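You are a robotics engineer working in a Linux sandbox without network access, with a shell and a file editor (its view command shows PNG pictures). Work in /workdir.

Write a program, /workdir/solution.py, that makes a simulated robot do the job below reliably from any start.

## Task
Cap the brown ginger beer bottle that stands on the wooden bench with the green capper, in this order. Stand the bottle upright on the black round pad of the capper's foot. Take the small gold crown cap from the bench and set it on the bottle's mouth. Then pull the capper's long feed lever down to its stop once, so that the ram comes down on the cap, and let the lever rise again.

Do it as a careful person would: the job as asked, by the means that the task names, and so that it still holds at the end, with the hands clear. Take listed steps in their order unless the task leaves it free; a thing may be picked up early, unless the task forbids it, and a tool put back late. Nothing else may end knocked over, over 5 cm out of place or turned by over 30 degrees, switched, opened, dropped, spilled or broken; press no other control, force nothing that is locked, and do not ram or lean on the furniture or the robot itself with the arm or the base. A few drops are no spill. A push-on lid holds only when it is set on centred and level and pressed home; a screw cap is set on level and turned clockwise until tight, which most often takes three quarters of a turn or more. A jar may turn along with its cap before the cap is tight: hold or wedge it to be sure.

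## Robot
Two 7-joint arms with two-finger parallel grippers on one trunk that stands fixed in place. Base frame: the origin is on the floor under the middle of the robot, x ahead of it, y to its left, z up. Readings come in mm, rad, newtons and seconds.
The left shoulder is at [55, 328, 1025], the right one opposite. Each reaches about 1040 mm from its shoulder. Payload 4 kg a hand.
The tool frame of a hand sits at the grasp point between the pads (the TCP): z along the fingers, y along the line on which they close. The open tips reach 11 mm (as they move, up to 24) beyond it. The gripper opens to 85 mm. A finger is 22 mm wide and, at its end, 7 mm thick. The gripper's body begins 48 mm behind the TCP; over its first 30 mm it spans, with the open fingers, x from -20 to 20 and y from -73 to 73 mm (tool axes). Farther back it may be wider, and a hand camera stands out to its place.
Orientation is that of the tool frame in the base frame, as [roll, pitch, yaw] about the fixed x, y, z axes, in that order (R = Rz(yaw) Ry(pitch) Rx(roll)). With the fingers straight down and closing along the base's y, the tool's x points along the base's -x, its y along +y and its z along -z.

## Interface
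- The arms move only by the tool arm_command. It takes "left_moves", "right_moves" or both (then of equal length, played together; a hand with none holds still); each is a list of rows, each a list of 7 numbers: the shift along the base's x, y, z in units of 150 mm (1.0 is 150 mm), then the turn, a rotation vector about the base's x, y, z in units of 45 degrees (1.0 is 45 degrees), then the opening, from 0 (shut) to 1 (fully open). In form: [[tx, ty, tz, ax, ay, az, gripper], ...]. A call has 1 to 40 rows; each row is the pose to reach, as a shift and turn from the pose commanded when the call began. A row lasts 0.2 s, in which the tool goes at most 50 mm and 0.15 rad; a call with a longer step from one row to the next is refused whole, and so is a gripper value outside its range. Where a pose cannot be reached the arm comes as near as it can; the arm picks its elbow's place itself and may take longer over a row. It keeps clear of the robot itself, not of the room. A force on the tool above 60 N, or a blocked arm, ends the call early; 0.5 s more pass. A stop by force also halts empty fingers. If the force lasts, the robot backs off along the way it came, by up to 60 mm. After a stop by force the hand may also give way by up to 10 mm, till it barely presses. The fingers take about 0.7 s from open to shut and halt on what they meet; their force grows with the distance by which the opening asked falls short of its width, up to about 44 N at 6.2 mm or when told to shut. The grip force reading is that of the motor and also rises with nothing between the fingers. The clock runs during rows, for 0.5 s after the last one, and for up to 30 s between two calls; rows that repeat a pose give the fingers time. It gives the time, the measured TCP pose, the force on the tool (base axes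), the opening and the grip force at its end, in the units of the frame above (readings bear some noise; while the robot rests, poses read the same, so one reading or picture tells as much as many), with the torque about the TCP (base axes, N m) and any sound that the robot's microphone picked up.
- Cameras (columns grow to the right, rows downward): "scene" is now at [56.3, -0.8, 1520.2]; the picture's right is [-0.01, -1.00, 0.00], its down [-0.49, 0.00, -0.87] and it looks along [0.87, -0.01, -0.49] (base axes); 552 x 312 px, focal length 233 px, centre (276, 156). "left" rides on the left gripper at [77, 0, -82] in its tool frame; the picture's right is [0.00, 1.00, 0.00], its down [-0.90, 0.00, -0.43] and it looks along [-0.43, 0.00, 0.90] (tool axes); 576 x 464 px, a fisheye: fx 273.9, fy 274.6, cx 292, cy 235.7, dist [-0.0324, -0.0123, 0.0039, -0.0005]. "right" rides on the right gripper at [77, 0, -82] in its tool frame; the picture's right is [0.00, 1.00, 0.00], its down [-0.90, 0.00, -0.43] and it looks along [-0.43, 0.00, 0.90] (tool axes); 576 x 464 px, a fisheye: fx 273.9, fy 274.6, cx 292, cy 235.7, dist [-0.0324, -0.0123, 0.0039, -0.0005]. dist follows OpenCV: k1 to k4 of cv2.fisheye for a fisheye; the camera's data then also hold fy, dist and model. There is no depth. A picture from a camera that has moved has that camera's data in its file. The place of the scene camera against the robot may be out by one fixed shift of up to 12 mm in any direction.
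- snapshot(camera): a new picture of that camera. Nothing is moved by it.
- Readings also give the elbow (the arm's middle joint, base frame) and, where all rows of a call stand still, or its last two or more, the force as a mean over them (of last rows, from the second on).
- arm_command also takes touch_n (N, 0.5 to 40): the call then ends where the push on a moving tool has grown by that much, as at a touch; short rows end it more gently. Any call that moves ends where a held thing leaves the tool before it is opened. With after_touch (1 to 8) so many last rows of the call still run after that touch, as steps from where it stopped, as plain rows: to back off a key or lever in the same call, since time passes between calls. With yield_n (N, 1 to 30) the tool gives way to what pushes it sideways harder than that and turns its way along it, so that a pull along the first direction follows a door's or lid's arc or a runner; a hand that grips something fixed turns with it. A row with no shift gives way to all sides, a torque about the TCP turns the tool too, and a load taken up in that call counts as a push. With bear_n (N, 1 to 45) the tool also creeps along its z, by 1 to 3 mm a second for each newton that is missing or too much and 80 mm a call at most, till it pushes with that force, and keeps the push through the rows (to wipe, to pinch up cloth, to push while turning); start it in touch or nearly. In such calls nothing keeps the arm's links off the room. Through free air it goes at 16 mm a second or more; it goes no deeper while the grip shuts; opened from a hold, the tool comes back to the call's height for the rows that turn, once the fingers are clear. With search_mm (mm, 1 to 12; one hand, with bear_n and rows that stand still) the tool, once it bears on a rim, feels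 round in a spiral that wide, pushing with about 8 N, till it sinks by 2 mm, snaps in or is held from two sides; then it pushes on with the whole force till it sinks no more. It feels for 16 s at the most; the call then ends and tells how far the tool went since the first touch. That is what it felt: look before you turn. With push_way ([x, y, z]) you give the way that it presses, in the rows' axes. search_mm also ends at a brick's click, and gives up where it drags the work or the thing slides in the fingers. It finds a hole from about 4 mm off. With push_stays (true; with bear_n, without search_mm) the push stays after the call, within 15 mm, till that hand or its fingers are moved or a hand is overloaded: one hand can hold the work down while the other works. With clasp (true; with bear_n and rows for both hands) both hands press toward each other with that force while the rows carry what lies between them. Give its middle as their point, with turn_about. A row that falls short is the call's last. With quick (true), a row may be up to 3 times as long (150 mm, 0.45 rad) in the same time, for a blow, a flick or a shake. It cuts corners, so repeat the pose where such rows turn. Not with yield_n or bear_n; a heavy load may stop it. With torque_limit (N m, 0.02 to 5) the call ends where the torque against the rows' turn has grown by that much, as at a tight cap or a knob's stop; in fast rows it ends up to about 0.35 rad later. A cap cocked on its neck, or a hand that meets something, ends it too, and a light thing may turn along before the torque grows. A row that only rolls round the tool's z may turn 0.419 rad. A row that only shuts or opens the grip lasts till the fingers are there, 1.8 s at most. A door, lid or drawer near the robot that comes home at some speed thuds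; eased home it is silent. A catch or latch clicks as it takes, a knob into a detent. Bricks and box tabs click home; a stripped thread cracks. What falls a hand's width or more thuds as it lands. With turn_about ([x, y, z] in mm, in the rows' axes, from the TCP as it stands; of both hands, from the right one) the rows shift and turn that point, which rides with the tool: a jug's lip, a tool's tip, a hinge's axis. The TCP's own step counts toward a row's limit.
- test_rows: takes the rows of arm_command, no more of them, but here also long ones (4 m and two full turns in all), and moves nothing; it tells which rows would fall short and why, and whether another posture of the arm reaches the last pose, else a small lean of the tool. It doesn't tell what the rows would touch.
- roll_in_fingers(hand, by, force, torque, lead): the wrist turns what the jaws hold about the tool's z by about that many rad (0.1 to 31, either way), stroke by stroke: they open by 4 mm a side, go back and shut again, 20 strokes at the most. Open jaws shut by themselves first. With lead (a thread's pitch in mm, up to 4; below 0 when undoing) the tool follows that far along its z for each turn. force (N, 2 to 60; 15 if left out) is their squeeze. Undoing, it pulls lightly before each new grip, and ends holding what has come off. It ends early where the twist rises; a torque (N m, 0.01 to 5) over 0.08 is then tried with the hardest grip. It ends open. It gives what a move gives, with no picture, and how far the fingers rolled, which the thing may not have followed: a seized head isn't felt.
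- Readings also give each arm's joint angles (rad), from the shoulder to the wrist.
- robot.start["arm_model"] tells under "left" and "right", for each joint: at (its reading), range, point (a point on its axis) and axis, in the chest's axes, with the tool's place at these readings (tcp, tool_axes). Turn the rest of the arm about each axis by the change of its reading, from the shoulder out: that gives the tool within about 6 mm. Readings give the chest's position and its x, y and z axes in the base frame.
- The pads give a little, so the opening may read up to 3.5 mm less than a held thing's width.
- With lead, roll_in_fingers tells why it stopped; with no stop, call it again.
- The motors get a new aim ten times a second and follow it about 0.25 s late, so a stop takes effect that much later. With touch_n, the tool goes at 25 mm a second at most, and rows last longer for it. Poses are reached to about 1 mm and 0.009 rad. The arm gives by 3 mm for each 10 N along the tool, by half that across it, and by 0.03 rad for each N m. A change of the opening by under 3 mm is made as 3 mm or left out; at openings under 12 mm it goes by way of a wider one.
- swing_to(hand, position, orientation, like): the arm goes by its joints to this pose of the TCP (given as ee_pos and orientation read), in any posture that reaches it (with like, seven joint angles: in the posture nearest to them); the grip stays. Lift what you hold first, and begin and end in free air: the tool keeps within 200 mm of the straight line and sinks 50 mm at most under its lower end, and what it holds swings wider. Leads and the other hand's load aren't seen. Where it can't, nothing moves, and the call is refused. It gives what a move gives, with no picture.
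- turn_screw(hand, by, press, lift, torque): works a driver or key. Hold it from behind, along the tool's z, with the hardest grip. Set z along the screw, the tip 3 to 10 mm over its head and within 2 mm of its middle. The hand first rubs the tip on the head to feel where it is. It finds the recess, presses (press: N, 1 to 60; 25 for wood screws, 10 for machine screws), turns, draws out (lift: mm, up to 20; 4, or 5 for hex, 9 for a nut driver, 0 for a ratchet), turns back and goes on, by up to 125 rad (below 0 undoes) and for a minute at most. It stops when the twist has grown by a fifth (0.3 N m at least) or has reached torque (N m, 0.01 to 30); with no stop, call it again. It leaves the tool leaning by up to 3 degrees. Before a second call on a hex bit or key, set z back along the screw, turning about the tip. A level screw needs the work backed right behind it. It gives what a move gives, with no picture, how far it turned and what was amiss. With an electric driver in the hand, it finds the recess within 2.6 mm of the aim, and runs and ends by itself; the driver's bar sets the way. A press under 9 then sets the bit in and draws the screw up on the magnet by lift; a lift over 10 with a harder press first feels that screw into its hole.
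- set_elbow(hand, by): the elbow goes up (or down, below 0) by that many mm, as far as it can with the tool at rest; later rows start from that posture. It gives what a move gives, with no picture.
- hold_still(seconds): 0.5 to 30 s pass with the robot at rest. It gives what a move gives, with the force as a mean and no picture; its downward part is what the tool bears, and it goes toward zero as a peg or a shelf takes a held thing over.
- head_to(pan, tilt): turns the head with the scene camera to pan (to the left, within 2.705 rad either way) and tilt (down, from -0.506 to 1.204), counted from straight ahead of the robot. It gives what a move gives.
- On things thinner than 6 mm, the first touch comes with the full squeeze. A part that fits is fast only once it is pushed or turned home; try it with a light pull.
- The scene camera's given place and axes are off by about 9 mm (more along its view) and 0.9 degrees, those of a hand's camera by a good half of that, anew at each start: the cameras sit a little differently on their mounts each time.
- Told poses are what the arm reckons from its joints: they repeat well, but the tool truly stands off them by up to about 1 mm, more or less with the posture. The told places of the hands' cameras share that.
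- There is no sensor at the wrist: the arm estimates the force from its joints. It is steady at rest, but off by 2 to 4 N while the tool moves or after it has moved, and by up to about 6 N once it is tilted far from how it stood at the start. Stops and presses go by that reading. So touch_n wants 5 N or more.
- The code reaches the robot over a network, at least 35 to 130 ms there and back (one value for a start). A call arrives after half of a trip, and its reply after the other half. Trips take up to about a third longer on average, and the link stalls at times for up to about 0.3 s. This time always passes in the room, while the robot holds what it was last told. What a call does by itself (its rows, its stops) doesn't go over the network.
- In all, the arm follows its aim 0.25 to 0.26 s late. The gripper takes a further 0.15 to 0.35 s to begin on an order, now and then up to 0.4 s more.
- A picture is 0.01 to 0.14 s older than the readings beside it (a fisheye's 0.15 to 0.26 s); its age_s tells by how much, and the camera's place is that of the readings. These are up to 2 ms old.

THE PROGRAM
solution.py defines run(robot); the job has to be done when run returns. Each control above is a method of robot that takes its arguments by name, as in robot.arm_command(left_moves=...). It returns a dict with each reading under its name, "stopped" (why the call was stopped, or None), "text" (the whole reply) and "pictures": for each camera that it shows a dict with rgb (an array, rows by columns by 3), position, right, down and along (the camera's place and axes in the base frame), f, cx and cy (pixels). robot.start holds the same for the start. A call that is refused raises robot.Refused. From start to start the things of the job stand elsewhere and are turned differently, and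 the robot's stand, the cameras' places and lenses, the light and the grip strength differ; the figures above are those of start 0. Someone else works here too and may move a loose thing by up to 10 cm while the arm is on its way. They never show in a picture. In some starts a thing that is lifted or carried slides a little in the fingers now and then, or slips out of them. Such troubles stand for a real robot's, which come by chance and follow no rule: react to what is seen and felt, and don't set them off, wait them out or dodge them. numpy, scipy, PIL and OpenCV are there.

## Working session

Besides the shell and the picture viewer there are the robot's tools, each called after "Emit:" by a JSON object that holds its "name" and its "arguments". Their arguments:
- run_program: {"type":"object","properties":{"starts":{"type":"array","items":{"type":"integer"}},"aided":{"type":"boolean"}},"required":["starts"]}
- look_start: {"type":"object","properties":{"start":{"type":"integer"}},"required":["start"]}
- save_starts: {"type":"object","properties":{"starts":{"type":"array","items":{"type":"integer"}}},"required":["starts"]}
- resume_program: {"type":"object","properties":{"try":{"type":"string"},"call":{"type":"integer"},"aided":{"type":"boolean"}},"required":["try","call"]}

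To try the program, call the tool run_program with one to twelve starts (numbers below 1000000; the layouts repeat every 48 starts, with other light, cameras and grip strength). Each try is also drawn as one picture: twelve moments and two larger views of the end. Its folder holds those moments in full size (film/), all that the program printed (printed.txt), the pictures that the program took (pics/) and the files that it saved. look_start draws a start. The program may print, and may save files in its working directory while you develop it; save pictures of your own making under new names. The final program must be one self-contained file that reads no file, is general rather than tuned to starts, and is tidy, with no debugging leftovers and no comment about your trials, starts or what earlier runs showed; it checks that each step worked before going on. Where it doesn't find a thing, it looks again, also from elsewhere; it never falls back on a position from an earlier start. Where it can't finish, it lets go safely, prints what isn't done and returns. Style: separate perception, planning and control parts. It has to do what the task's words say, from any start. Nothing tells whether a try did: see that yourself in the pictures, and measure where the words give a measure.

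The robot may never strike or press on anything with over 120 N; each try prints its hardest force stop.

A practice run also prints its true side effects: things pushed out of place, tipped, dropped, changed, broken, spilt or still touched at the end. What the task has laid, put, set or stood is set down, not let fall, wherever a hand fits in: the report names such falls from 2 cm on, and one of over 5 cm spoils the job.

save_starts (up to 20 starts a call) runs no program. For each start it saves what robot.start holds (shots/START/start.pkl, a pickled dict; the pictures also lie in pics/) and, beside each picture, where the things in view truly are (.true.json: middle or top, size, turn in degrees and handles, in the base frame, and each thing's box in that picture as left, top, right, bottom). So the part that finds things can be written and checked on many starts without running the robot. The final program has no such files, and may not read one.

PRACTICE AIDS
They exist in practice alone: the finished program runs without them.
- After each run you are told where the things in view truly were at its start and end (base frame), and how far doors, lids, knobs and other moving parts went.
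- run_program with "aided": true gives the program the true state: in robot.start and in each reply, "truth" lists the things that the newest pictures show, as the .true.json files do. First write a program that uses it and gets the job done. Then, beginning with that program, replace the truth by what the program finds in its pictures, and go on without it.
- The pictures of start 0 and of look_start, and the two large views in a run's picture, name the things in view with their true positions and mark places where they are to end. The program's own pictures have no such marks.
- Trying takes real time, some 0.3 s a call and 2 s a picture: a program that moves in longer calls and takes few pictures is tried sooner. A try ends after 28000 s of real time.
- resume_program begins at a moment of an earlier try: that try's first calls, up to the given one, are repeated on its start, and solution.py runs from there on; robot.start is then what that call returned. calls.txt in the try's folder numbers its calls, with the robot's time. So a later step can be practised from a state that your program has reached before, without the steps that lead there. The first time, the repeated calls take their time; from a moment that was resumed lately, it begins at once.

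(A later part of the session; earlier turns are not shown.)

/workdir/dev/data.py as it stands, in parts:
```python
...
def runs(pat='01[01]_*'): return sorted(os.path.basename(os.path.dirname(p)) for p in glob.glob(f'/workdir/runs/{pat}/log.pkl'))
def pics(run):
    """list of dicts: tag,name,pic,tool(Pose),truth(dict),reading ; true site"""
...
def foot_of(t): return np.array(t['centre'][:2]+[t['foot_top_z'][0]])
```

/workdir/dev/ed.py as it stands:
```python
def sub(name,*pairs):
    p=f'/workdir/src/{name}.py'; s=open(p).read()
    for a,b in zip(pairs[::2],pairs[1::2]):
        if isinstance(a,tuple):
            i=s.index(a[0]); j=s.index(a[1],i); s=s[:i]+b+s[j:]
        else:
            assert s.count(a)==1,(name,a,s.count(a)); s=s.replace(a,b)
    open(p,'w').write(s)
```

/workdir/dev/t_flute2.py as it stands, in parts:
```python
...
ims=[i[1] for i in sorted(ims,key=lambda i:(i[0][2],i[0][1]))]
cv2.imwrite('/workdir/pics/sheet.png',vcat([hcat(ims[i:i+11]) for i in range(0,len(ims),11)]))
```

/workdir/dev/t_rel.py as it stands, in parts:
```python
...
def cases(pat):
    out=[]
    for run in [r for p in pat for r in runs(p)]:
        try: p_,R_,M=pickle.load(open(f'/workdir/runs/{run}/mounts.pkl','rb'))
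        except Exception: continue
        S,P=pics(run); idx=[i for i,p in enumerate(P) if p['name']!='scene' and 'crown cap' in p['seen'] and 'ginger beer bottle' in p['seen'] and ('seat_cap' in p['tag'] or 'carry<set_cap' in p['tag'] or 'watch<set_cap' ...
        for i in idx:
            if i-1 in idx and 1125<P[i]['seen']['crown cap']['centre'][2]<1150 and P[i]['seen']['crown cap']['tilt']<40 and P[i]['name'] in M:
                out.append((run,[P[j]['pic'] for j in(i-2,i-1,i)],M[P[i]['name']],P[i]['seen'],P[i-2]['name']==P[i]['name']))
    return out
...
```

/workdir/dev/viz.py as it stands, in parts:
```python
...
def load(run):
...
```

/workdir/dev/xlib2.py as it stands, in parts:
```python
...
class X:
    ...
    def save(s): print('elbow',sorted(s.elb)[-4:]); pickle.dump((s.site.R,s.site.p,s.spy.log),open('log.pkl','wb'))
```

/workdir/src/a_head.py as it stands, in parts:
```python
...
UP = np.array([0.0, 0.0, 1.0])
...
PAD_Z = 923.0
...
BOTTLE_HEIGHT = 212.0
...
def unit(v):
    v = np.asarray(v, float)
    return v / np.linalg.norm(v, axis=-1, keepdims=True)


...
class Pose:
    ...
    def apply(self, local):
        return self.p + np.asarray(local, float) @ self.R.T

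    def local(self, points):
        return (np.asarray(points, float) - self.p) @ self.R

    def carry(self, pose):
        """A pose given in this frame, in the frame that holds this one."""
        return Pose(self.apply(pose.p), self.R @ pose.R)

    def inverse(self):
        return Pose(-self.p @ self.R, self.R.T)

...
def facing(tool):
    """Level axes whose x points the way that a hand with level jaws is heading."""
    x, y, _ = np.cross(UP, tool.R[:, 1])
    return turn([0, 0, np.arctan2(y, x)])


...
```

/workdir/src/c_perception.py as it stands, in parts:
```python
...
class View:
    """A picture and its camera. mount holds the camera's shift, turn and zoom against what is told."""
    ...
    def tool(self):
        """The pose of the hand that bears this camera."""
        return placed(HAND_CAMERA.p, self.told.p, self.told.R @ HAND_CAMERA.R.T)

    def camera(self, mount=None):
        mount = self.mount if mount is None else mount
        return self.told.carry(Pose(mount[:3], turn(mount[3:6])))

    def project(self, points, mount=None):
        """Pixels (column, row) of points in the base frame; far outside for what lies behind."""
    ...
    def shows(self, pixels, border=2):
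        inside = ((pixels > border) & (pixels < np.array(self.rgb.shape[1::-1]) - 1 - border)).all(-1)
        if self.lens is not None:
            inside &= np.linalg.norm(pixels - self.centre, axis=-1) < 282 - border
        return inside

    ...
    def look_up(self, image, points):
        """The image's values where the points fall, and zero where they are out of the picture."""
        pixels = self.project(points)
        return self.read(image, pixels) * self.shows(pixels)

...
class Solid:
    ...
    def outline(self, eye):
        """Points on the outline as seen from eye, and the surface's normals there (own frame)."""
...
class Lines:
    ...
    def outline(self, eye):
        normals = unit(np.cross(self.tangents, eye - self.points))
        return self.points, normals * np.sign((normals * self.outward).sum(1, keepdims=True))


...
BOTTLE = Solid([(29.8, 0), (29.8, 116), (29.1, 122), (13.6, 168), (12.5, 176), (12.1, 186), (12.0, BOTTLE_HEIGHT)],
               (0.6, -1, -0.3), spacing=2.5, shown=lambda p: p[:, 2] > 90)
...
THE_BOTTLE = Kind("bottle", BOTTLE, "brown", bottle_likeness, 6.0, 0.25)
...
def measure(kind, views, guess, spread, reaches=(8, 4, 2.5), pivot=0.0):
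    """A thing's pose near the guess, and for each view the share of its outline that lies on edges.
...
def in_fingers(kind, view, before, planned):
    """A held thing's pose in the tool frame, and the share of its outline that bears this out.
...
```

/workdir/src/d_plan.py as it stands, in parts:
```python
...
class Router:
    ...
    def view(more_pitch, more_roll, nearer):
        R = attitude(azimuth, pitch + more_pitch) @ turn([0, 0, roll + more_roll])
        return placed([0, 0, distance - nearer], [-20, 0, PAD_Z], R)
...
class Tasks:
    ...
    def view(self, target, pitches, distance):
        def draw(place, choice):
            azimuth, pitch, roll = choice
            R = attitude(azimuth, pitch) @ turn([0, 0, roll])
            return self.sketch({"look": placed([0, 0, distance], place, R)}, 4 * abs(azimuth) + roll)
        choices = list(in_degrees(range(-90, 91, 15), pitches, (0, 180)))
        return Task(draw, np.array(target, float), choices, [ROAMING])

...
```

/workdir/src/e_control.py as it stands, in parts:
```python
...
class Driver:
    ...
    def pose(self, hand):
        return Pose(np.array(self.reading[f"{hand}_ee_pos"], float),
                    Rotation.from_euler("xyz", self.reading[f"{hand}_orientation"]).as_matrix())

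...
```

```bash
cd /workdir; cat src/f_job.py; cat dev/mk.sh dev/spy.py dev/data.py
```

```text
# ======================================================================== the job

SEARCH_POINTS = [(-130, 0), (-130, -200), (-130, 200), (40, -150), (40, 150), (-180, -400), (-200, 420)]
PAD_TOLERANCE = 6.0
CAP_TOLERANCE = 5.0
SLIDE_PRESS = 1.3


class Job:
    """Leads the robot through the steps; one that fails is tried again from what is then seen."""

    SETBACKS = 14
    SETBACKS_ALIKE = 4

    def __init__(self, robot):
        self.start, self.driver = robot.start, Driver(robot)
        chest = Pose(np.array(self.start["chest position"], float), np.array(self.start["chest axes"], float).T)
        arms = {hand: Arm(self.start["arm_model"][hand], chest) for hand in HANDS}
        self.world = World(None, {})
        self.planner = Planner(self.world, arms, self.driver.posture)
        self.mounts, self.blind = {}, set()
        self.hold = self.lever = None
        self.ruled_out = {THE_BOTTLE: [], THE_CAP: []}
        self.detours = {THE_BOTTLE: 0, THE_CAP: 0}
        self.steps = [("find the capper", self.find_site), ("stand the bottle on the pad", self.stand_bottle),
                      ("set the cap on the bottle", self.set_cap), ("pull the lever", self.pull_lever),
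                      ("let the lever rise", self.let_go)]
        self.done = 0

    def run(self):
        setbacks = Counter()
        while self.done < len(self.steps):
            name, step = self.steps[self.done]
            try:
                self.let_go()
                step()
                self.done += 1
            except Exception as setback:
                print(f"Could not {name} yet: {setback}")
                setbacks[str(setback)] += 1
                if sum(setbacks.values()) >= self.SETBACKS or max(setbacks.values()) >= self.SETBACKS_ALIKE:
                    break
        if self.done < len(self.steps):
            with suppress(Setback):
                self.let_go()
            print("Not done: " + "; ".join(name for name, _ in self.steps[self.done:]) + ".")
        else:
            self.inspect()

    # ---------------------------------------------------------------- looking

    def look(self, camera):
        view = View(self.driver.picture(camera), self.mounts.get(camera))
        if camera in HANDS:
            self.driver.aim[camera] = view.tool
        return view

    def find_site(self):
        views = [View(picture) for picture in self.start["pictures"].values()]
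        for pan in (0.0, 0.8, -0.8, 1.7, -1.7, None):
            site, share = refine_site(views, find_capper(views))
            if share > 0.5:
                break
            if pan is None:
                raise Setback("it is nowhere in view")
            self.driver.turn_head(pan, 0.6)
            views = [self.look("scene")]
        self.world.site = site
        self.notice(views)
        x, y, _ = site.apply([-100, 0, 0])
        self.driver.turn_head(np.arctan2(y, x), 0.7)

    def notice(self, views, kinds=(THE_BOTTLE, THE_CAP)):
        """Note where the views show the things, leaving out places that a closer look has ruled out."""
        for kind in kinds:
            places = bench_places(self.world.site, kind.step)
            for wrong in self.ruled_out[kind]:
                places = places[np.linalg.norm(places - wrong, axis=1) > 35]
            found = spot(kind, views, places)
            if found is not None:
                self.world.places[kind] = found

    def seek(self, kind):
        """Look for a thing that is lost: first from where the cameras are, then from above the bench."""
        if self.world.local(kind) is None:
            self.notice([self.look(camera) for camera in ("scene", *HANDS)], [kind])
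        for x, y in SEARCH_POINTS:
            if self.world.local(kind) is None:
                with suppress(Setback):
                    plan = self.reach(self.planner.tasks.view((x, y, BENCH_Z), (45, 65), 380), self.liking())
                    self.notice([self.look(plan.hand)], [kind])
        if self.world.local(kind) is None:
            self.ruled_out[kind].clear()
            raise Setback(f"the {kind.name} is not to be seen")

    def sight(self, kind, view):
        """Take a thing's place from a close view of where it was expected. Returns it, or None."""
        expected = self.world.places[kind]
        found = self.world.places[kind] = spot(kind, [view], bench_places(self.world.site, kind.step))
        if found is None:
            self.ruled_out[kind].append(expected)
        return found

    def look_closer(self, kind):
        plan = self.reach(self.planner.tasks.view(self.world.local(kind), (45, 65), 280), self.liking())
        self.sight(kind, self.look(plan.hand))

    def sees_capped(self):
        """Look, if need be from closer by, whether the bottle stands on the pad with the cap on it."""
        foot = self.world.places[THE_BOTTLE]
        if any(shows_capped(self.look(camera), foot) for camera in ("scene", *HANDS)):
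            return True
        neck = self.world.site.local(foot) + NECK_GRIP_HEIGHT * UP
        plan = self.reach(self.planner.tasks.view(neck, (0, 15), 190), self.liking())
        return shows_capped(self.look(plan.hand), foot)

    def survey(self, hand):
        """Find how a hand's camera sits and where exactly the capper stands."""
        try:
            plan = self.reach(self.planner.tasks.survey(), {hand: 0})
        except Setback:
            self.blind = {hand}
            raise
        views = []
        for pose in plan.sketch.keys.values():
            self.driver.move(hand, pose)
            views.append(self.look(hand))
        bottle = self.world.local(THE_BOTTLE)
        found = calibrate(views, self.world.site, bottle is None or np.linalg.norm(bottle[:2]) > 60)
        if found is None:
            raise Setback("the capper's foot is not seen clearly")
        self.world.site, self.mounts[hand] = found
        for view in views:
            view.mount = self.mounts[hand]
        self.notice(views, (THE_BOTTLE, THE_CAP)[self.done - 1:])

    # ---------------------------------------------------------------- getting there

    def liking(self):
        return {hand: 6 * (hand in self.mounts) for hand in HANDS if hand not in self.blind}

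    def follow(self, hand, trail, leg):
        """Take the arm along a trail. Returns False if it strays so far that the rest isn't safe."""
        arm = self.planner.arms[hand]
        for k in range(1, len(trail), 10):
            if not self.planner.keeps_clear(hand, trail[k:], leg):
                return False
            self.driver.move(hand, *map(arm.pose, trail[k:k + 10]), speed=180)
        return True

    def arrive(self, plan):
        """Go to a plan's first key pose. Returns whether the arm got there with room for the rest."""
        leg = plan.task.legs[0]
        if plan.aside is not None and not self.follow(other_hand(plan.hand), plan.aside, ROAMING):
            return False
        if self.driver.opening[plan.hand] != leg.opening:
            self.driver.grip(plan.hand, leg.opening)
        return self.follow(plan.hand, plan.trail, leg) and self.planner.allows(plan)

    def reach(self, task, liking):
        for _ in range(6):
            plan = self.planner.choose(task, liking)
            if plan is None:
                break
            if self.arrive(plan):
                return plan
        raise Setback("no free way leads there")

    def come_to(self, kind):
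        """Bring an open hand next to a thing. Returns the plan, fitted to where the thing is."""
        doubted, closer_looks = None, 3
        for _ in range(12):
            self.seek(kind)
            plan = self.planner.choose_hold(kind, self.liking(), self.detours[kind] < 2)
            if plan is None:
                if not closer_looks:
                    raise Setback(f"no hand can get at the {kind.name}")
                closer_looks -= 1
                self.blind.clear()
                self.look_closer(kind)
                continue
            hand, expected = plan.hand, self.world.places[kind]
            if hand not in self.mounts:
                self.survey(hand)
                continue
            if not self.arrive(plan):
                continue
            views = [self.look(hand)]
            found = self.sight(kind, views[0])
            if found is None or np.linalg.norm(found - expected) > 10 or not self.refit(plan, found):
                continue
            self.driver.move(hand, plan.sketch.keys["near"], speed=80)
            views.append(self.look(hand))
            pose, shares = measure(kind, views, Pose(found, np.eye(3)), [4, 4, 1, 0, 0], (14, 7, 3))
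            if kind is THE_CAP and shows_flutes(views[1], pose.p) != self.world.cap_is_upturned:
                self.world.cap_is_upturned = not self.world.cap_is_upturned
            elif shares[1] > kind.sure and np.linalg.norm(pose.p - found) < 6:
                self.refit(plan, pose.p)
                return plan
            elif doubted is not None and np.linalg.norm(doubted - found) < 4:
                return plan
            doubted = found
            self.driver.move(hand, plan.sketch.keys["look"], speed=80)
        raise Setback(f"the hand did not get to the {kind.name}")

    def refit(self, plan, place):
        """Shift a plan's key poses to where its thing has been measured. Returns whether they still do."""
        sketch = plan.task.sketch(self.world.site.local(place), plan.sketch.choice)
        if sketch:
            plan.sketch, plan.place = sketch, place
        return bool(sketch) and self.planner.allows(plan)

    # ---------------------------------------------------------------- handling

    def take(self, kind, plan):
        """Close the hand on the thing."""
        hand, keys = plan.hand, plan.sketch.keys
        try:
            if kind is THE_CAP:
                self.driver.move(hand, keys["grip"].shifted(7 * UP), speed=40)
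                if self.driver.lower(hand, keys["grip"]) > 4:
                    raise Setback("a finger met something above the bench")
                self.driver.move(hand, self.driver.aim[hand].shifted(1.3 * UP))
            elif self.driver.feel(hand, keys["grip"], 9.0, speed=25):
                raise Setback("the hand met something short of the bottle")
            width = self.driver.grip(hand, 0.0)
            if abs(width - plan.task.width) > 4.5:
                raise Setback(f"the fingers closed to {width:.0f} mm, not on the {kind.name}")
        except Setback:
            self.driver.grip(hand, plan.task.legs[0].opening)
            self.driver.move(hand, keys["near"], keys["look"], speed=80)
            raise
        self.hold = Hold(self.driver, kind, plan)
        return self.hold

    def watch(self, hold):
        view = self.look(hold.hand)
        hold.watch(view)
        return view

    def carry_bottle(self, hold, name):
        """Take the bottle slowly to a key pose. Should it sink in the fingers and drag, the hand feels it and stops."""
        for _ in range(5):
            touched = self.driver.feel(hold.hand, hold.key(name), speed=25)
            self.watch(hold)
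            if not touched:
                hold.passed.append(name)
                return
        raise Setback("something is in the bottle's way")

    def open_hand(self, place):
        """Let go of what is held, which then is at this place (None if that isn't known)."""
        hold, self.hold = self.hold, None
        self.world.places[hold.kind] = place
        self.driver.grip(hold.hand, hold.plan.task.legs[0].opening)

    def put_back(self, hold):
        """Set a held thing down on the bench: the cap where it lay, the bottle at the nearest level place."""
        site, way = self.world.site, hold.way_back()
        if hold.kind is THE_BOTTLE:
            level = [stands_level(site.local(pose.apply(hold.seen.p)), self.world.local(THE_CAP)) for pose in way]
            way = way[:(level + [True]).index(True) + 1]
        with suppress(Setback):
            self.driver.move(hold.hand, *(pose.shifted(4 * UP) for pose in way), speed=50)
        pose = self.driver.aim[hold.hand]
        x, y, z = pose.apply(hold.seen.p)
        self.driver.lower(hold.hand, pose.shifted((hold.plan.place[2] - z) * UP))
        return np.array([x, y, hold.plan.place[2]])

    def let_go(self):
        """Free the hands safely of whatever they still hold."""
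        if self.lever:
            self.lever.release()
            self.lever = None
        if hold := self.hold:
            self.open_hand(self.put_back(hold) if hold.holds() else None)
            ways = ways_out(hold.kind, self.driver.aim[hold.hand])
            self.driver.move(hold.hand, *self.planner.roomiest(hold.hand, ways), speed=60)

    def shift_bottle(self, plan):
        hold = self.take(THE_BOTTLE, plan)
        hold.carry("lifted", "over")
        self.driver.lower(plan.hand, hold.key("down"))
        self.open_hand(hold.key("down").apply(hold.seen.p))
        self.driver.move(plan.hand, hold.key("clear"), speed=80)

    def slide_cap(self, plan):
        hand, keys = plan.hand, plan.sketch.keys
        self.driver.grip(hand, 0.0)
        depth = (self.driver.lower(hand, keys["grip"]) - SLIDE_PRESS) * UP
        self.driver.move(hand, keys["grip"].shifted(depth), keys["down"].shifted(depth), speed=35)
        self.world.places[THE_CAP] = plan.place + keys["down"].p - keys["grip"].p
        self.driver.move(hand, keys["clear"], speed=80)

    def flip_cap(self, plan):
        hold = self.take(THE_CAP, plan)
        hold.carry("lifted", "drawn", "raised", "on edge", "rolled")
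        self.driver.move(plan.hand, hold.key("down").shifted(10 * UP), speed=60)
        self.driver.lower(plan.hand, hold.key("down"))
        self.driver.move(plan.hand, self.driver.aim[plan.hand].shifted(1.3 * UP))
        self.open_hand(hold.key("down").apply(hold.seen.p) * [1, 1, 0] + BENCH_Z * UP)
        self.world.cap_is_upturned = False
        self.driver.move(plan.hand, hold.key("clear"), speed=80)

    def fetch(self, kind):
        """Take hold of a thing for its step, once it lies the right way up at a place with room for the hand."""
        detours = {"shift": self.shift_bottle, "slide": self.slide_cap, "flip": self.flip_cap}
        for _ in range(5):
            plan = self.come_to(kind)
            if plan.task.detour is None:
                return self.take(kind, plan)
            self.detours[kind] += plan.task.detour != "flip"
            detours[plan.task.detour](plan)
        raise Setback(f"the {kind.name} does not come to lie ready")

    # ---------------------------------------------------------------- the steps

    def stand_bottle(self):
        hold = self.fetch(THE_BOTTLE)
        hand, pad = hold.hand, self.world.site.apply(PAD_Z * UP)
        self.watch(hold)
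        hold.carry("lifted", speed=60)
        self.watch(hold)
        for name in ("drawn", "before", "over"):
            self.carry_bottle(hold, name)
        self.driver.lower(hand, hold.key("down"))
        self.open_hand(pad)
        views = []
        for name in ("out", "clear"):
            self.driver.move(hand, hold.keys[name], speed=80)
            views.append(self.look(hand))
        pose, shares = measure(THE_BOTTLE, views, Pose(pad, np.eye(3)), [6, 6, 2, 0, 0], (14, 7, 3))
        self.world.places[THE_BOTTLE] = pose.p if shares[1] > 0.4 else None
        if shares[1] <= 0.4 or np.linalg.norm((pose.p - pad)[:2]) > PAD_TOLERANCE:
            raise Setback("it does not stand in the middle of the pad")

    def set_cap(self):
        self.notice([self.look("scene")], [THE_CAP])
        hold = self.fetch(THE_CAP)
        hold.carry("lifted", speed=60)
        self.watch(hold)
        hold.carry("drawn", "below")
        for retakes_left in (2, 1, 0):
            seat = self.seat_cap(hold)
            self.open_hand(None)
            self.driver.move(hold.hand, hold.keys["clear"], speed=60)
            cap, (share,) = measure(THE_CAP, [self.look(hold.hand)], Pose(seat, np.eye(3)), [3, 3, 3, 0.1, 0.1])
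            if share < THE_CAP.sure:
                break
            if np.linalg.norm(cap.p - seat) < CAP_TOLERANCE and cap.R[2, 2] > np.cos(0.2):
                return
            if retakes_left:
                self.take_off_mouth(hold, cap.p - seat)
        if not self.sees_capped():
            raise Setback("it does not sit on the mouth")

    def seat_cap(self, hold):
        """Bring the held cap up to the bottle and down onto its mouth. Returns where it then is to be."""
        views, pad = [], self.world.site.apply(PAD_Z * UP)
        for name in ("abreast", "facing"):
            hold.carry(name)
            views.append(self.watch(hold))
        bottle, shares = measure(THE_BOTTLE, views, Pose(self.world.places[THE_BOTTLE], np.eye(3)), [4, 4, 2, 0, 0])
        if max(shares) < 0.35 or np.linalg.norm(bottle.p - pad) > PAD_TOLERANCE + 4:
            self.world.places[THE_BOTTLE], self.done = None, 1
            raise Setback("the bottle is no longer on the pad")
        seat = bottle.p + (BOTTLE_HEIGHT - CAP_DEPTH) * UP
        shift = seat - hold.keys["down"].apply(hold.planned.p)
        for name in ("entry", "under bell", "down", "clear"):
            hold.keys[name] = hold.keys[name].shifted(shift * [1, 1, name == "down"])
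        hold.carry("entry", speed=60)
        self.watch(hold)
        hold.carry("under bell", speed=35)
        self.driver.move(hold.hand, hold.key("down").shifted(4 * UP), speed=60)
        if not -4 < self.driver.lower(hold.hand, hold.key("down")) < 8 or not hold.holds():
            raise Setback("it did not come to rest on the mouth")
        return seat

    def take_off_mouth(self, hold, offset):
        """Take a cap that lies askew on the mouth, by this offset, back into the hand that set it."""
        hold.seen, hold.passed = hold.planned, hold.passed[:hold.passed.index("below") + 1]
        self.driver.move(hold.hand, hold.key("down").shifted(offset), speed=40)
        self.driver.grip(hold.hand, 0.0)
        self.hold = hold
        self.driver.move(hold.hand, *map(hold.key, ("under bell", "entry", "facing")), speed=35)

    def pull_lever(self):
        plan = self.reach(self.planner.tasks.lever(), {hand: 4 * (hand in self.mounts) for hand in HANDS})
        self.lever = LeverHand(self.driver, self.world.site, plan)
        self.lever.take()
        self.lever.pull()

    def inspect(self):
        with suppress(Setback):
            if self.sees_capped():
                print("Done: the bottle stands capped on the pad.")
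                return
        print("All steps were taken, but the capped bottle is not to be seen on the pad.")


def run(robot):
    Job(robot).run()
#!/bin/bash
# mk.sh [extra dev files...]
cd /workdir; cat src/*.py > solution.py; for f in "$@"; do cat dev/$f.py >> solution.py; done; python -c "import ast;ast.parse(open('solution.py').read())"


# ---- development harness
import pickle,sys,traceback
np.set_printoptions(precision=1,suppress=True,linewidth=170)
NAMES={THE_BOTTLE:'ginger beer bottle',THE_CAP:'crown cap'}
class Spy:
    def __init__(s,robot):
        s.r=robot; s.start=dict(robot.start); s.Refused=robot.Refused; s.log=[('start',robot.start)]; s.known={}; s.job=None; s.inhand={}; s.n=0; s.lines=[]
        if 'arm_model' not in s.start: s.start['arm_model']=pickle.load(open('/workdir/shots/0/start.pkl','rb'))['arm_model']
        s.note(robot.start)
    def say(s,*a): s.lines.append(' '.join(map(str,a)))
    def note(s,r):
        for t in r.get('truth') or []:
            if t['name']=='bottle capper foot': s.site=site_at(*t['top'][:2],np.radians(t['yaw']+90))
        for k,n in NAMES.items():
            t=next((t for t in r.get('truth') or [] if t['name']==n),None)
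            if not t or t['centre'][2]<0: continue
            old=s.known.get(k); s.known[k]=t
            if not s.job or not old: continue
            d=s.job.driver; c=np.array(t['centre']); h=min(HANDS,key=lambda h:np.linalg.norm(d.pose(h).p-c)); far=np.linalg.norm(d.pose(h).p-c)
            if d.opening[h]==0 and far<45 and d.width(h)>10:
                now=d.pose(h).local(c)
                if s.inhand.get(k) is not None and np.linalg.norm(now-s.inhand[k])>2.2: s.say('SLID',k.name,now-s.inhand[k],'tilt',t['tilt'])
                s.inhand[k]=now
            else:
                if s.inhand.get(k) is None and np.linalg.norm(c-old['centre'])>4: s.say(f'MOVED[{s.n}]',k.name,s.site.local(old['centre']).round(),'->',s.site.local(c).round(),'tilt',t['tilt'],'hand',round(np.linalg.norm(d.pose(h).p-old['centre'])))
                s.inhand[k]=None
    def __getattr__(s,n):
        def f(**kw):
            r=getattr(s.r,n)(**kw); s.n+=1
            fr=sys._getframe(); names=[]
            while fr: names.append(fr.f_code.co_name); fr=fr.f_back
            s.log.append((n+':'+'<'.join([x for x in names if hasattr(Job,x) and x not in('run','look')][:2]),dict(r,kw=kw)))
            if n=='snapshot': s.note(r)
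            if r.get('stopped') and 'touch_n' not in kw: s.say(f'STOP[{s.n}]',r['stopped'][:120])
            return r
        return f
class Watched(Job):
    def arrive(s,plan):
        ok=Job.arrive(s,plan); k=list(plan.sketch.keys)
        s.driver.robot.say(('D'+plan.task.detour if plan.task.detour else 'S' if 'first' in k else 'C' if 'facing' in k else 'B' if 'out' in k else 'L' if 'grip' in k else 'V')+plan.hand[0]+f'{plan.room:.0f}'+('a' if plan.aside is not None else '')+('' if ok else '!')); return ok
    def take(s,kind,plan):
        spy=s.driver.robot; n=spy.n; hold=Job.take(s,kind,plan); spy.say(f'[{n}]w{hold.width}'); return hold
    def stand_bottle(s):
        Job.stand_bottle(s); spy=s.driver.robot
        spy.say(f'[{spy.n}]stood',s.world.local(THE_BOTTLE)[:2],spy.known and spy.site.local(spy.known[THE_BOTTLE]['centre'])[:2])
    def set_cap(s):
        Job.set_cap(s); spy=s.driver.robot
        spy.say(f'[{spy.n}]capped',spy.known and (np.subtract(spy.known[THE_CAP]['centre'],spy.known[THE_BOTTLE]['centre']),spy.known[THE_CAP]['tilt']))
    def pull_lever(s):
        Job.pull_lever(s); spy=s.driver.robot; d=s.driver; h=s.lever.hand
        f=[(np.linalg.norm(r[h+'_wrist_force']).round(),next((t['now'] for t in r.get('truth') or [] if t['name']=='bottle capper lever'),None)) for tag,r in spy.log[-9:] if 'lever' in tag and h+'_wrist_force' in r]
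        spy.say(f'[{spy.n}]pulled',np.degrees(s.lever.plan.sketch.choice).round(),f'a{s.lever.angle():.1f}',' '.join(f'{a:.0f}@{b}' for a,b in f[-7:]))
_print=print
def run(robot):
    spy=Spy(robot); job=spy.job=Watched(spy); globals()['print']=lambda *a:spy.say(f'\n[{spy.n}]',*a,'\n'); globals()['SAY']=spy.say
    try: globals().get('HOOK',lambda job:job.run())(job)
    except Exception: spy.say(traceback.format_exc()[-900:])
    finally:
        _print(' '.join(spy.lines),f"t={job.driver.reading['time_s']}")
        S=getattr(spy,'site',job.world.site); pickle.dump((S.R,S.p,spy.log),open('log.pkl','wb')); pickle.dump((job.world.site.p,job.world.site.R,job.mounts),open('mounts.pkl','wb'))
import pickle,glob,os,sys,json
import numpy as np
sys.path.insert(0,'/workdir/dev')
exec(''.join(open(f'/workdir/src/{n}.py').read() for n in('a_head','b_model','c_perception') if os.path.exists(f'/workdir/src/{n}.py')),globals())
np.set_printoptions(precision=2,suppress=True,linewidth=170)
from viz import hcat,vcat
def runs(pat='01[01]_*'): return sorted(os.path.basename(os.path.dirname(p)) for p in glob.glob(f'/workdir/runs/{pat}/log.pkl'))
def pics(run):
    """list of dicts: tag,name,pic,tool(Pose),truth(dict),reading ; true site"""
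    Rw,o,log=pickle.load(open(f'/workdir/runs/{run}/log.pkl','rb')); out=[]; last=None; known={}
    for tag,r in log:
        if 'left_ee_pos' in r: last=r
        T={}
        for t in r.get('truth') or []: T.setdefault(t['name'],t)
        known={**known,**T}
        for n,c in r.get('pictures',{}).items():
            tool=None if n=='scene' else Pose(np.array(last[n+'_ee_pos']),Rotation.from_euler('xyz',last[n+'_orientation']).as_matrix())
            out.append(dict(tag=tag,name=n,pic=c,tool=tool,truth=known,seen=T,reading=last))
    return Pose(o,Rw),out
def foot_of(t): return np.array(t['centre'][:2]+[t['foot_top_z'][0]])
```

```bash
cd /workdir; cat > dev/t_insp.py <<'E'
from data import *
from PIL import Image
ims=[]
for run in runs(sys.argv[1]):
    S,P=pics(run); sp,sR,mounts=pickle.load(open(f'/workdir/runs/{run}/mounts.pkl','rb'))
    for i,p in enumerate(P):
        if 'sees_capped' not in p['tag']: continue
        v=View(p['pic'],mounts.get(p['name'])); t=p['truth'].get('ginger beer bottle')
        foot=foot_of(t) if t else Pose(sp,sR).apply(PAD_Z*UP)
        pose,(share,)=measure(THE_BOTTLE,[v],Pose(foot,np.eye(3)),[8,8,4,0,0],(14,7,3))
        top=np.array([pose.apply([x,y,BOTTLE_HEIGHT+z]) for x,y,z in itertools.product((-6,0,6),(-6,0,6),(-5,0))])
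        g=v.look_up(v.gold,top).mean(); px=v.project(top).mean(0)
        print(run,i,p['name'],p['name'] in mounts,f'share {share:.2f} gold {g:.2f}',pose.p-foot,px, np.linalg.norm(v.camera().p-top[0]).round())
        if v.shows(px) and len(sys.argv)>2:
            x,y=map(int,px); im=np.pad(np.asarray(p['pic']['rgb']),((60,60),(60,60),(0,0)))[y:y+120,x:x+120]
            im=cv2.resize(im,None,fx=2,fy=2,interpolation=cv2.INTER_CUBIC); cv2.putText(im,f'{run[9:]} {p["name"]}',(2,12),0,0.45,(255,255,255)); ims.append(im)
if ims:
    while len(ims)%5: ims.append(ims[0]*0)
    Image.fromarray(np.vstack([np.hstack(ims[k:k+5]) for k in range(0,len(ims),5)])).save('/workdir/pics/sheet.png')
E
cd dev; python t_insp.py '023_*' x
```

```text
023_start107 26 scene False share 0.91 gold 0.12 [ 6.48  5.06 -1.66] [249.84 119.21] 762.0
023_start107 27 left False share 0.00 gold 0.00 [0. 0. 0.] [-76.5  220.25] 1029.0
023_start107 28 right True share 0.21 gold 0.00 [ 0.26 -0.65 -0.88] [305.75 389.55] 452.0
023_start107 29 right True share 0.80 gold 0.27 [-0.78 -7.72 -4.92] [287.45 198.19] 294.0
023_start117 26 scene False share 0.79 gold 0.02 [  3.04 -11.92   2.5 ] [245.82 113.37] 724.0
023_start117 27 left True share 0.00 gold 0.00 [0. 0. 0.] [ 261.52 -131.43] 262.0
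023_start117 28 right False share 0.69 gold 0.95 [-1.46 -4.9  -8.17] [352.55 355.48] 345.0
023_start120 27 scene False share 0.65 gold 0.59 [  2.05 -14.77  -2.45] [272.45 121.42] 737.0
023_start125 27 scene False share 0.88 gold 0.08 [-5.56 -2.64 -3.73] [268.73 120.62] 736.0
023_start125 28 left False share 0.00 gold 0.00 [0. 0. 0.] [253.66 -65.82] 335.0
023_start125 29 right True share 1.00 gold 0.00 [ 6.57  4.25 -2.11] [235.32 -26.51] 431.0
023_start125 30 right True share 0.65 gold 0.95 [ 2.88  1.66 -2.96] [292.54 178.42] 275.0
023_start4 24 scene False share 0.75 gold 0.75 [  8.12 -19.52  -0.65] [272.48 109.12] 740.0
023_start97 56 scene False share 0.81 gold 0.02 [-9.84  7.26 -6.14] [249.79 123.51] 714.0
023_start97 57 left True share 0.00 gold 0.00 [0. 0. 0.] [ 68.48 461.33] 861.0
023_start97 58 right True share 0.00 gold 0.00 [0. 0. 0.] [ 289.05 -133.44] 262.0
023_start97 59 left True share 0.64 gold 0.35 [  0.33   0.49 -10.42] [291.28 182.57] 275.0
```

View /workdir/pics/sheet.png

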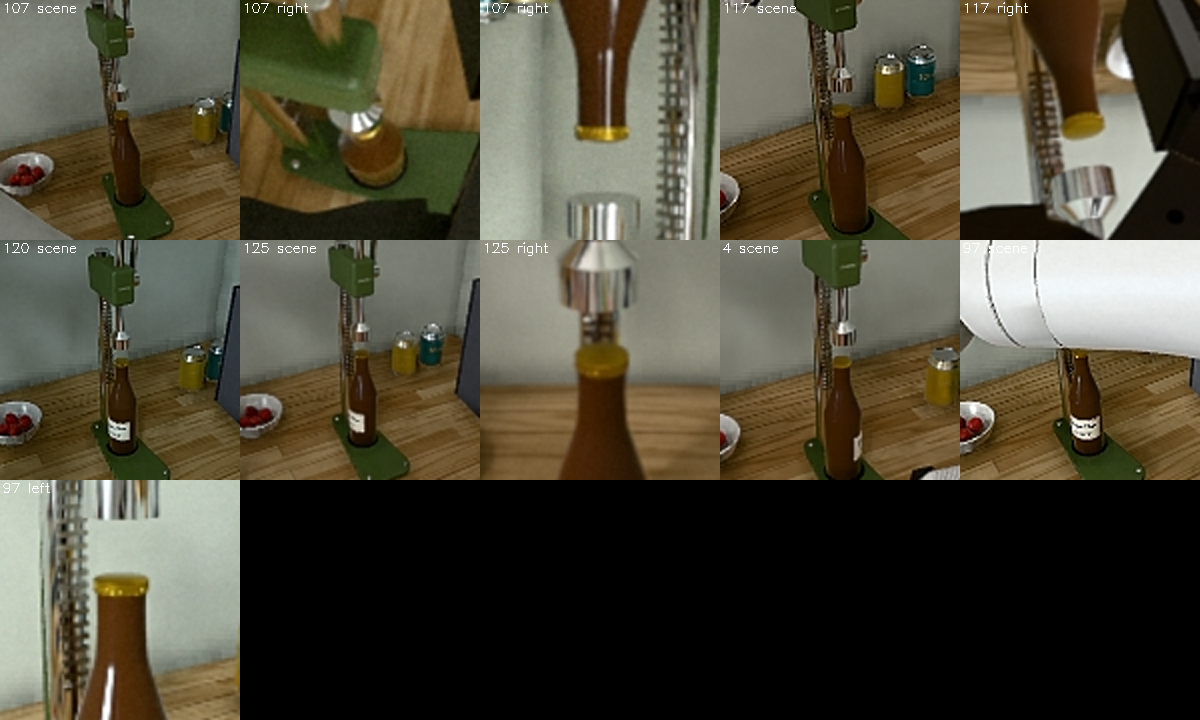

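```bash
cd /workdir; cat > dev/t_insp2.py <<'E'
from data import *
def score(v,foot):
    pose,(share,)=measure(THE_BOTTLE,[v],Pose(foot,np.eye(3)),[8,8,4,0,0],(14,7,3))
    side=unit(np.cross(foot-v.camera().p,UP))
    rows=pose.p+np.array([[(BOTTLE_HEIGHT+z)*UP+a*side for a in (-8,-4,0,4,8)] for z in range(-8,13,2)])
    return share,v.look_up(v.gold,rows).mean(1).max()
res={}
for run in runs(sys.argv[1]):
    S,P=pics(run)
    try: sp,sR,mounts=pickle.load(open(f'/workdir/runs/{run}/mounts.pkl','rb'))
    except Exception: continue
    for i,p in enumerate(P):
        tag=p['tag']
        t=p['truth'].get('ginger beer bottle')
        if not t: continue
        foot=foot_of(t)
        if np.linalg.norm(S.local(foot)[:2])>15: continue
        c=p['truth'].get('crown cap')
        if 'sees_capped' in tag: lab='pos'
        elif ('stand_bottle' in tag and 'watch' not in tag) or (p['name']=='scene' and 'set_cap' in tag): lab='neg'
        else: continue
        v=View(p['pic'],mounts.get(p['name']))
        sh,g=score(v,foot)
        if sh>0.2: res.setdefault((lab,p['name']=='scene'),[]).append((round(float(g),2),run[:3]+run[9:],i))
for k,v in sorted(res.items()):
    v.sort(); print(k,len(v),[x[0] for x in v] if len(v)<60 else '', v[-4:] if k[0]=='neg' else v[:6])
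E
cd dev; python t_insp2.py '0[12]*'
```

```text
Traceback (most recent call last):
  File "/workdir/dev/t_insp2.py", line 9, in <module>
    S,P=pics(run)
        ~~~~^^^^^
  File "/workdir/dev/data.py", line 17, in pics
    tool=None if n=='scene' else Pose(np.array(last[n+'_ee_pos']),Rotation.from_euler('xyz',last[n+'_orientation']).as_matrix())
                                               ~~~~^^^^^^^^^^^^^
TypeError: 'NoneType' object is not subscriptable
```

```bash
cd /workdir/dev; sed -i 's/^    S,P=pics(run)$/    try: S,P=pics(run)\n    except Exception: continue/' t_insp2.py; python t_insp2.py '0[12]*'
```

```text
('neg', False) 85  [(0.07, '023120', 14), (0.09, '02397', 46), (0.14, '02197', 14), (0.32, '01910', 14)]
('neg', True) 79  [(0.04, '0173', 58), (0.04, '0173', 64), (0.05, '0173', 30), (0.05, '0173', 52)]
('pos', False) 23 [0.0, 0.0, 0.0, 0.0, 0.01, 0.01, 0.01, 0.02, 0.02, 0.05, 0.1, 0.12, 0.16, 0.64, 0.83, 0.95, 0.97, 0.97, 0.97, 0.98, 0.98, 0.98, 0.98] [(0.0, '01653', 54), (0.0, '01710', 72), (0.0, '023107', 28), (0.0, '023125', 29), (0.01, '0174', 43), (0.01, '0174', 72)]
('pos', True) 18 [0.0, 0.01, 0.01, 0.04, 0.59, 0.67, 0.67, 0.68, 0.69, 0.72, 0.74, 0.75, 0.83, 0.86, 0.88, 0.88, 0.89, 0.91] [(0.0, '0174', 41), (0.01, '01710', 70), (0.01, '0174', 70), (0.04, '021128', 23), (0.59, '01910', 37), (0.67, '0177', 37)]
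```

```bash
cd /workdir; cat > /tmp/e.py <<'E'
import sys; sys.path.insert(0,'/workdir/dev')
from ed import sub
sub('c_perception', '''    top = [pose.apply([x, y, BOTTLE_HEIGHT + z]) for x, y, z in itertools.product((-6, 0, 6), (-6, 0, 6), (-5, 0))]
    return share > 0.2 and view.look_up(view.gold, np.array(top)).mean() > 0.4
''','''    side = unit(np.cross(foot - view.camera().p, UP))
    rows = [[(BOTTLE_HEIGHT + z) * UP + across * side for across in range(-8, 9, 4)] for z in range(-8, 13, 2)]
    return share > 0.2 and view.look_up(view.gold, pose.p + rows).mean(1).max() > 0.5
''')
E
python /tmp/e.py; cat runs/023_start97/printed.txt; cd dev; python lg.py 023_start97 18 40
```

```text
Sr70 Br32 [21]w59.2 SLID bottle [-3.8 -0.3  1.5] tilt 0 
[31] Could not stand the bottle on the pad yet: the bottle has slipped in the fingers 
 Br32 Vr29 Sl33a Bl32a Bl32 [80]w58.9 SLID bottle [-31.1  -0.3  14.9] tilt 0 
[85] Could not stand the bottle on the pad yet: the bottle has slipped in the fingers 
 Bl29 [96]w59.2 SLID bottle [-25.6  -0.4  13.3] tilt 0 
[111] Could not stand the bottle on the pad yet: the bottle has slipped in the fingers 
 Bl32! Bl32 Bl28 [128]w59.2 [146]stood [ 0.4 -0.1] [-1.  1.] Cr23a Cr18 [165]w34.0 [187]capped (array([  1.,   1., 104.]), 0) Lr41 [204]pulled [-45.   0. 180.] a54.9 10@47.4 11@50.5 11@52.0 11@53.4 14@54.5 25@54.7 35@54.9 Vl111a 
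[217] All steps were taken, but the capped bottle is not to be seen on the pad. 
 t=520.1
18 arm_command:follow<arrive         r t56.2 p[-177.9  158.5 1191.6] F[-1. -1.  2.] w85.2 n5
19 snapshot:come_to<fetch             tle[-179.  271. 1011.]t0
20 arm_command:come_to<fetch         r t60.0 p[-179.4  199.5  999.2] F[ 1. -2.  1.] w85.2 n15
21 snapshot:come_to<fetch             tle[-179.  271. 1011.]t0
22 arm_command:take<take             r t63.7 p[-180.6  267.   990.5] F[ 1. -3.  0.] w85.2 n15
23 arm_command:take<take             r t65.6 p[-180.4  266.7  990.7] F[ 1. -3.  1.] w59.2 n1
24 snapshot:watch<stand_bottle        tle[-179.  271. 1011.]t0 in[20.  1. -5.]
25 arm_command:stand_bottle<stand_botr t67.3 p[-180.3  264.5 1021.7] F[ 0. -1. -5.] w59.2 n5
26 snapshot:watch<stand_bottle        tle[-179.  269. 1042.]t0 in[20.  1. -5.]
27 arm_command:carry_bottle<stand_botr t72.0 p[-180.2  173.4 1021.3] F[ 0. -2. -5.] w59.2 n20
28 snapshot:watch<carry_bottle        tle[-179.  178. 1042.]t0 in[21.  1. -5.]
29 arm_command:carry_bottle<stand_botr t80.7 p[ -88.2    0.2 1022.3] F[ 2. -1. -6.] w58.9 n40
30 arm_command:carry_bottle<stand_botr t83.7 p[ -62.9  -47.7 1022.3] F[ 0.  0. -4.] w58.9 n12
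31 snapshot:watch<carry_bottle        tle[ -59.  -46. 1039.]t0 in[17.  1. -4.] cap[ -28. -188.  908.]t0
32 arm_command:put_back<let_go       r t88.0 p[-131.   81. 1026.] F[ 2. -2. -4.] w58.9 n18
33 arm_command:put_back<let_go       r t91.6 p[-130.8   80.4 1001.3] F[ 2. -2. -3.] w58.9 n23 STOP  the force on the tool changed b
34 arm_command:put_back<let_go       r t92.8 p[-130.6   80.8 1001.2] F[ 1. -0. -3.] w58.9 n11 STOP  the force on the tool changed b
35 arm_command:open_hand<let_go      r t94.0 p[-131.4   81.5 1001.3] F[ 1. -2.  0.] w85.2 n1
36 arm_command:let_go                r t97.8 p[-135.4   72.  1151.5] F[ 1. -2.  1.] w85.2 n16
37 arm_command:follow<arrive         r t102.7 p[-155.    72.9 1178.8] F[ 1. -1. -1.] w85.2 n12
38 arm_command:follow<arrive         r t105.7 p[-186.3   68.9 1221.1] F[ 1. -0. -0.] w85.2 n12
39 arm_command:follow<arrive         r t108.7 p[-215.    66.8 1264. ] F[-1. -2.  0.] w85.2 n12
40 arm_command:follow<arrive         r t111.8 p[-238.    77.8 1316. ] F[-1.  0.  0.] w85.2 n12
```

```bash
cd /workdir/dev; cat > t_watch.py <<'E'
from data import *
from PIL import Image
ims=[]
for run in runs(sys.argv[1]):
    try: S,P=pics(run); sp,sR,mounts=pickle.load(open(f'/workdir/runs/{run}/mounts.pkl','rb'))
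    except Exception: continue
    out=[]; seen=None
    for i,p in enumerate(P):
        tag=p['tag']
        if not('watch<stand_bottle' in tag or 'watch<carry_bottle' in tag): seen=None; continue
        t=p['seen'].get('ginger beer bottle')
        if not t: continue
        v=View(p['pic'],mounts.get(p['name'])); foot=np.array(t['centre'])-106*UP
        true=v.tool.inverse().carry(Pose(foot,facing(v.tool)))
        if seen is None: seen=planned=true; first=None; out.append('|')
        pose,share=in_fingers(THE_BOTTLE,v,seen,planned); first=first or share
        err=np.linalg.norm(pose.p-true.p)
        out.append(f'{share:.2f}'+(f'(e{err:.0f})' if err>3 else '')+(f'[s{np.linalg.norm(true.p-seen.p):.0f}]' if np.linalg.norm(true.p-seen.p)>4 else ''))
        if share<0.55*first:
            im=np.array(p['pic']['rgb']).copy(); 
            pts,_=BOTTLE.outline(v.tool.carry(pose).local(v.camera().p))
            for x,y in v.project(v.tool.carry(pose).apply(pts)): cv2.circle(im,(int(x),int(y)),1,(0,255,255),-1)
            cv2.putText(im,f'{run} {i} {share:.2f}',(2,15),0,0.6,(255,255,255)); ims.append(im)
        seen=pose
    print(run,' '.join(out))
if ims:
    ims=ims[:6]
    while len(ims)%3: ims.append(ims[0]*0)
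    Image.fromarray(np.vstack([np.hstack(ims[k:k+3]) for k in range(0,len(ims),3)])).resize((1296,348*len(ims)//3)).save('/workdir/pics/sheet.png')
E
python t_watch.py '02*'
```

```text
020_start107 | 0.43 0.35 0.29 0.31 0.30 0.39
020_start117 | 0.34(e6) 0.32(e5)[s5] 0.34(e5)[s5] 0.40(e5)[s6] 0.38(e7)[s6]
020_start98 | 0.36 0.34 0.37 0.26 0.35(e4)
021_start110 | 0.54 0.54 0.56 0.50 0.46
021_start128 | 0.24 0.39 0.41 0.31 0.46
021_start97 | 0.41 0.41 0.38 0.22(e4) 0.16(e4)[s4]
023_start107 | 0.38 0.33 0.36 0.33 0.39
023_start117 | 0.36(e6) 0.30(e6)[s6] 0.30(e5)[s5] 0.38(e6)[s7] 0.32(e6)[s6]
023_start120 | 0.30 0.23 0.47 0.30 0.29
023_start125 | 0.30 0.27 0.29 0.34 0.38
023_start4 | 0.36 0.40 0.40 0.43[s6] 0.38
023_start97 | 0.61 0.61 0.48 0.19(e10) | 0.24 0.08(e34)[s34] | 0.21 0.13(e29)[s29] 0.12(e28)[s29] 0.12(e28)[s28] 0.13(e29)[s28] 0.13(e29)[s29] 0.11(e28)[s28] | 0.29(e5) 0.30[s6] 0.30 0.20 0.23
```

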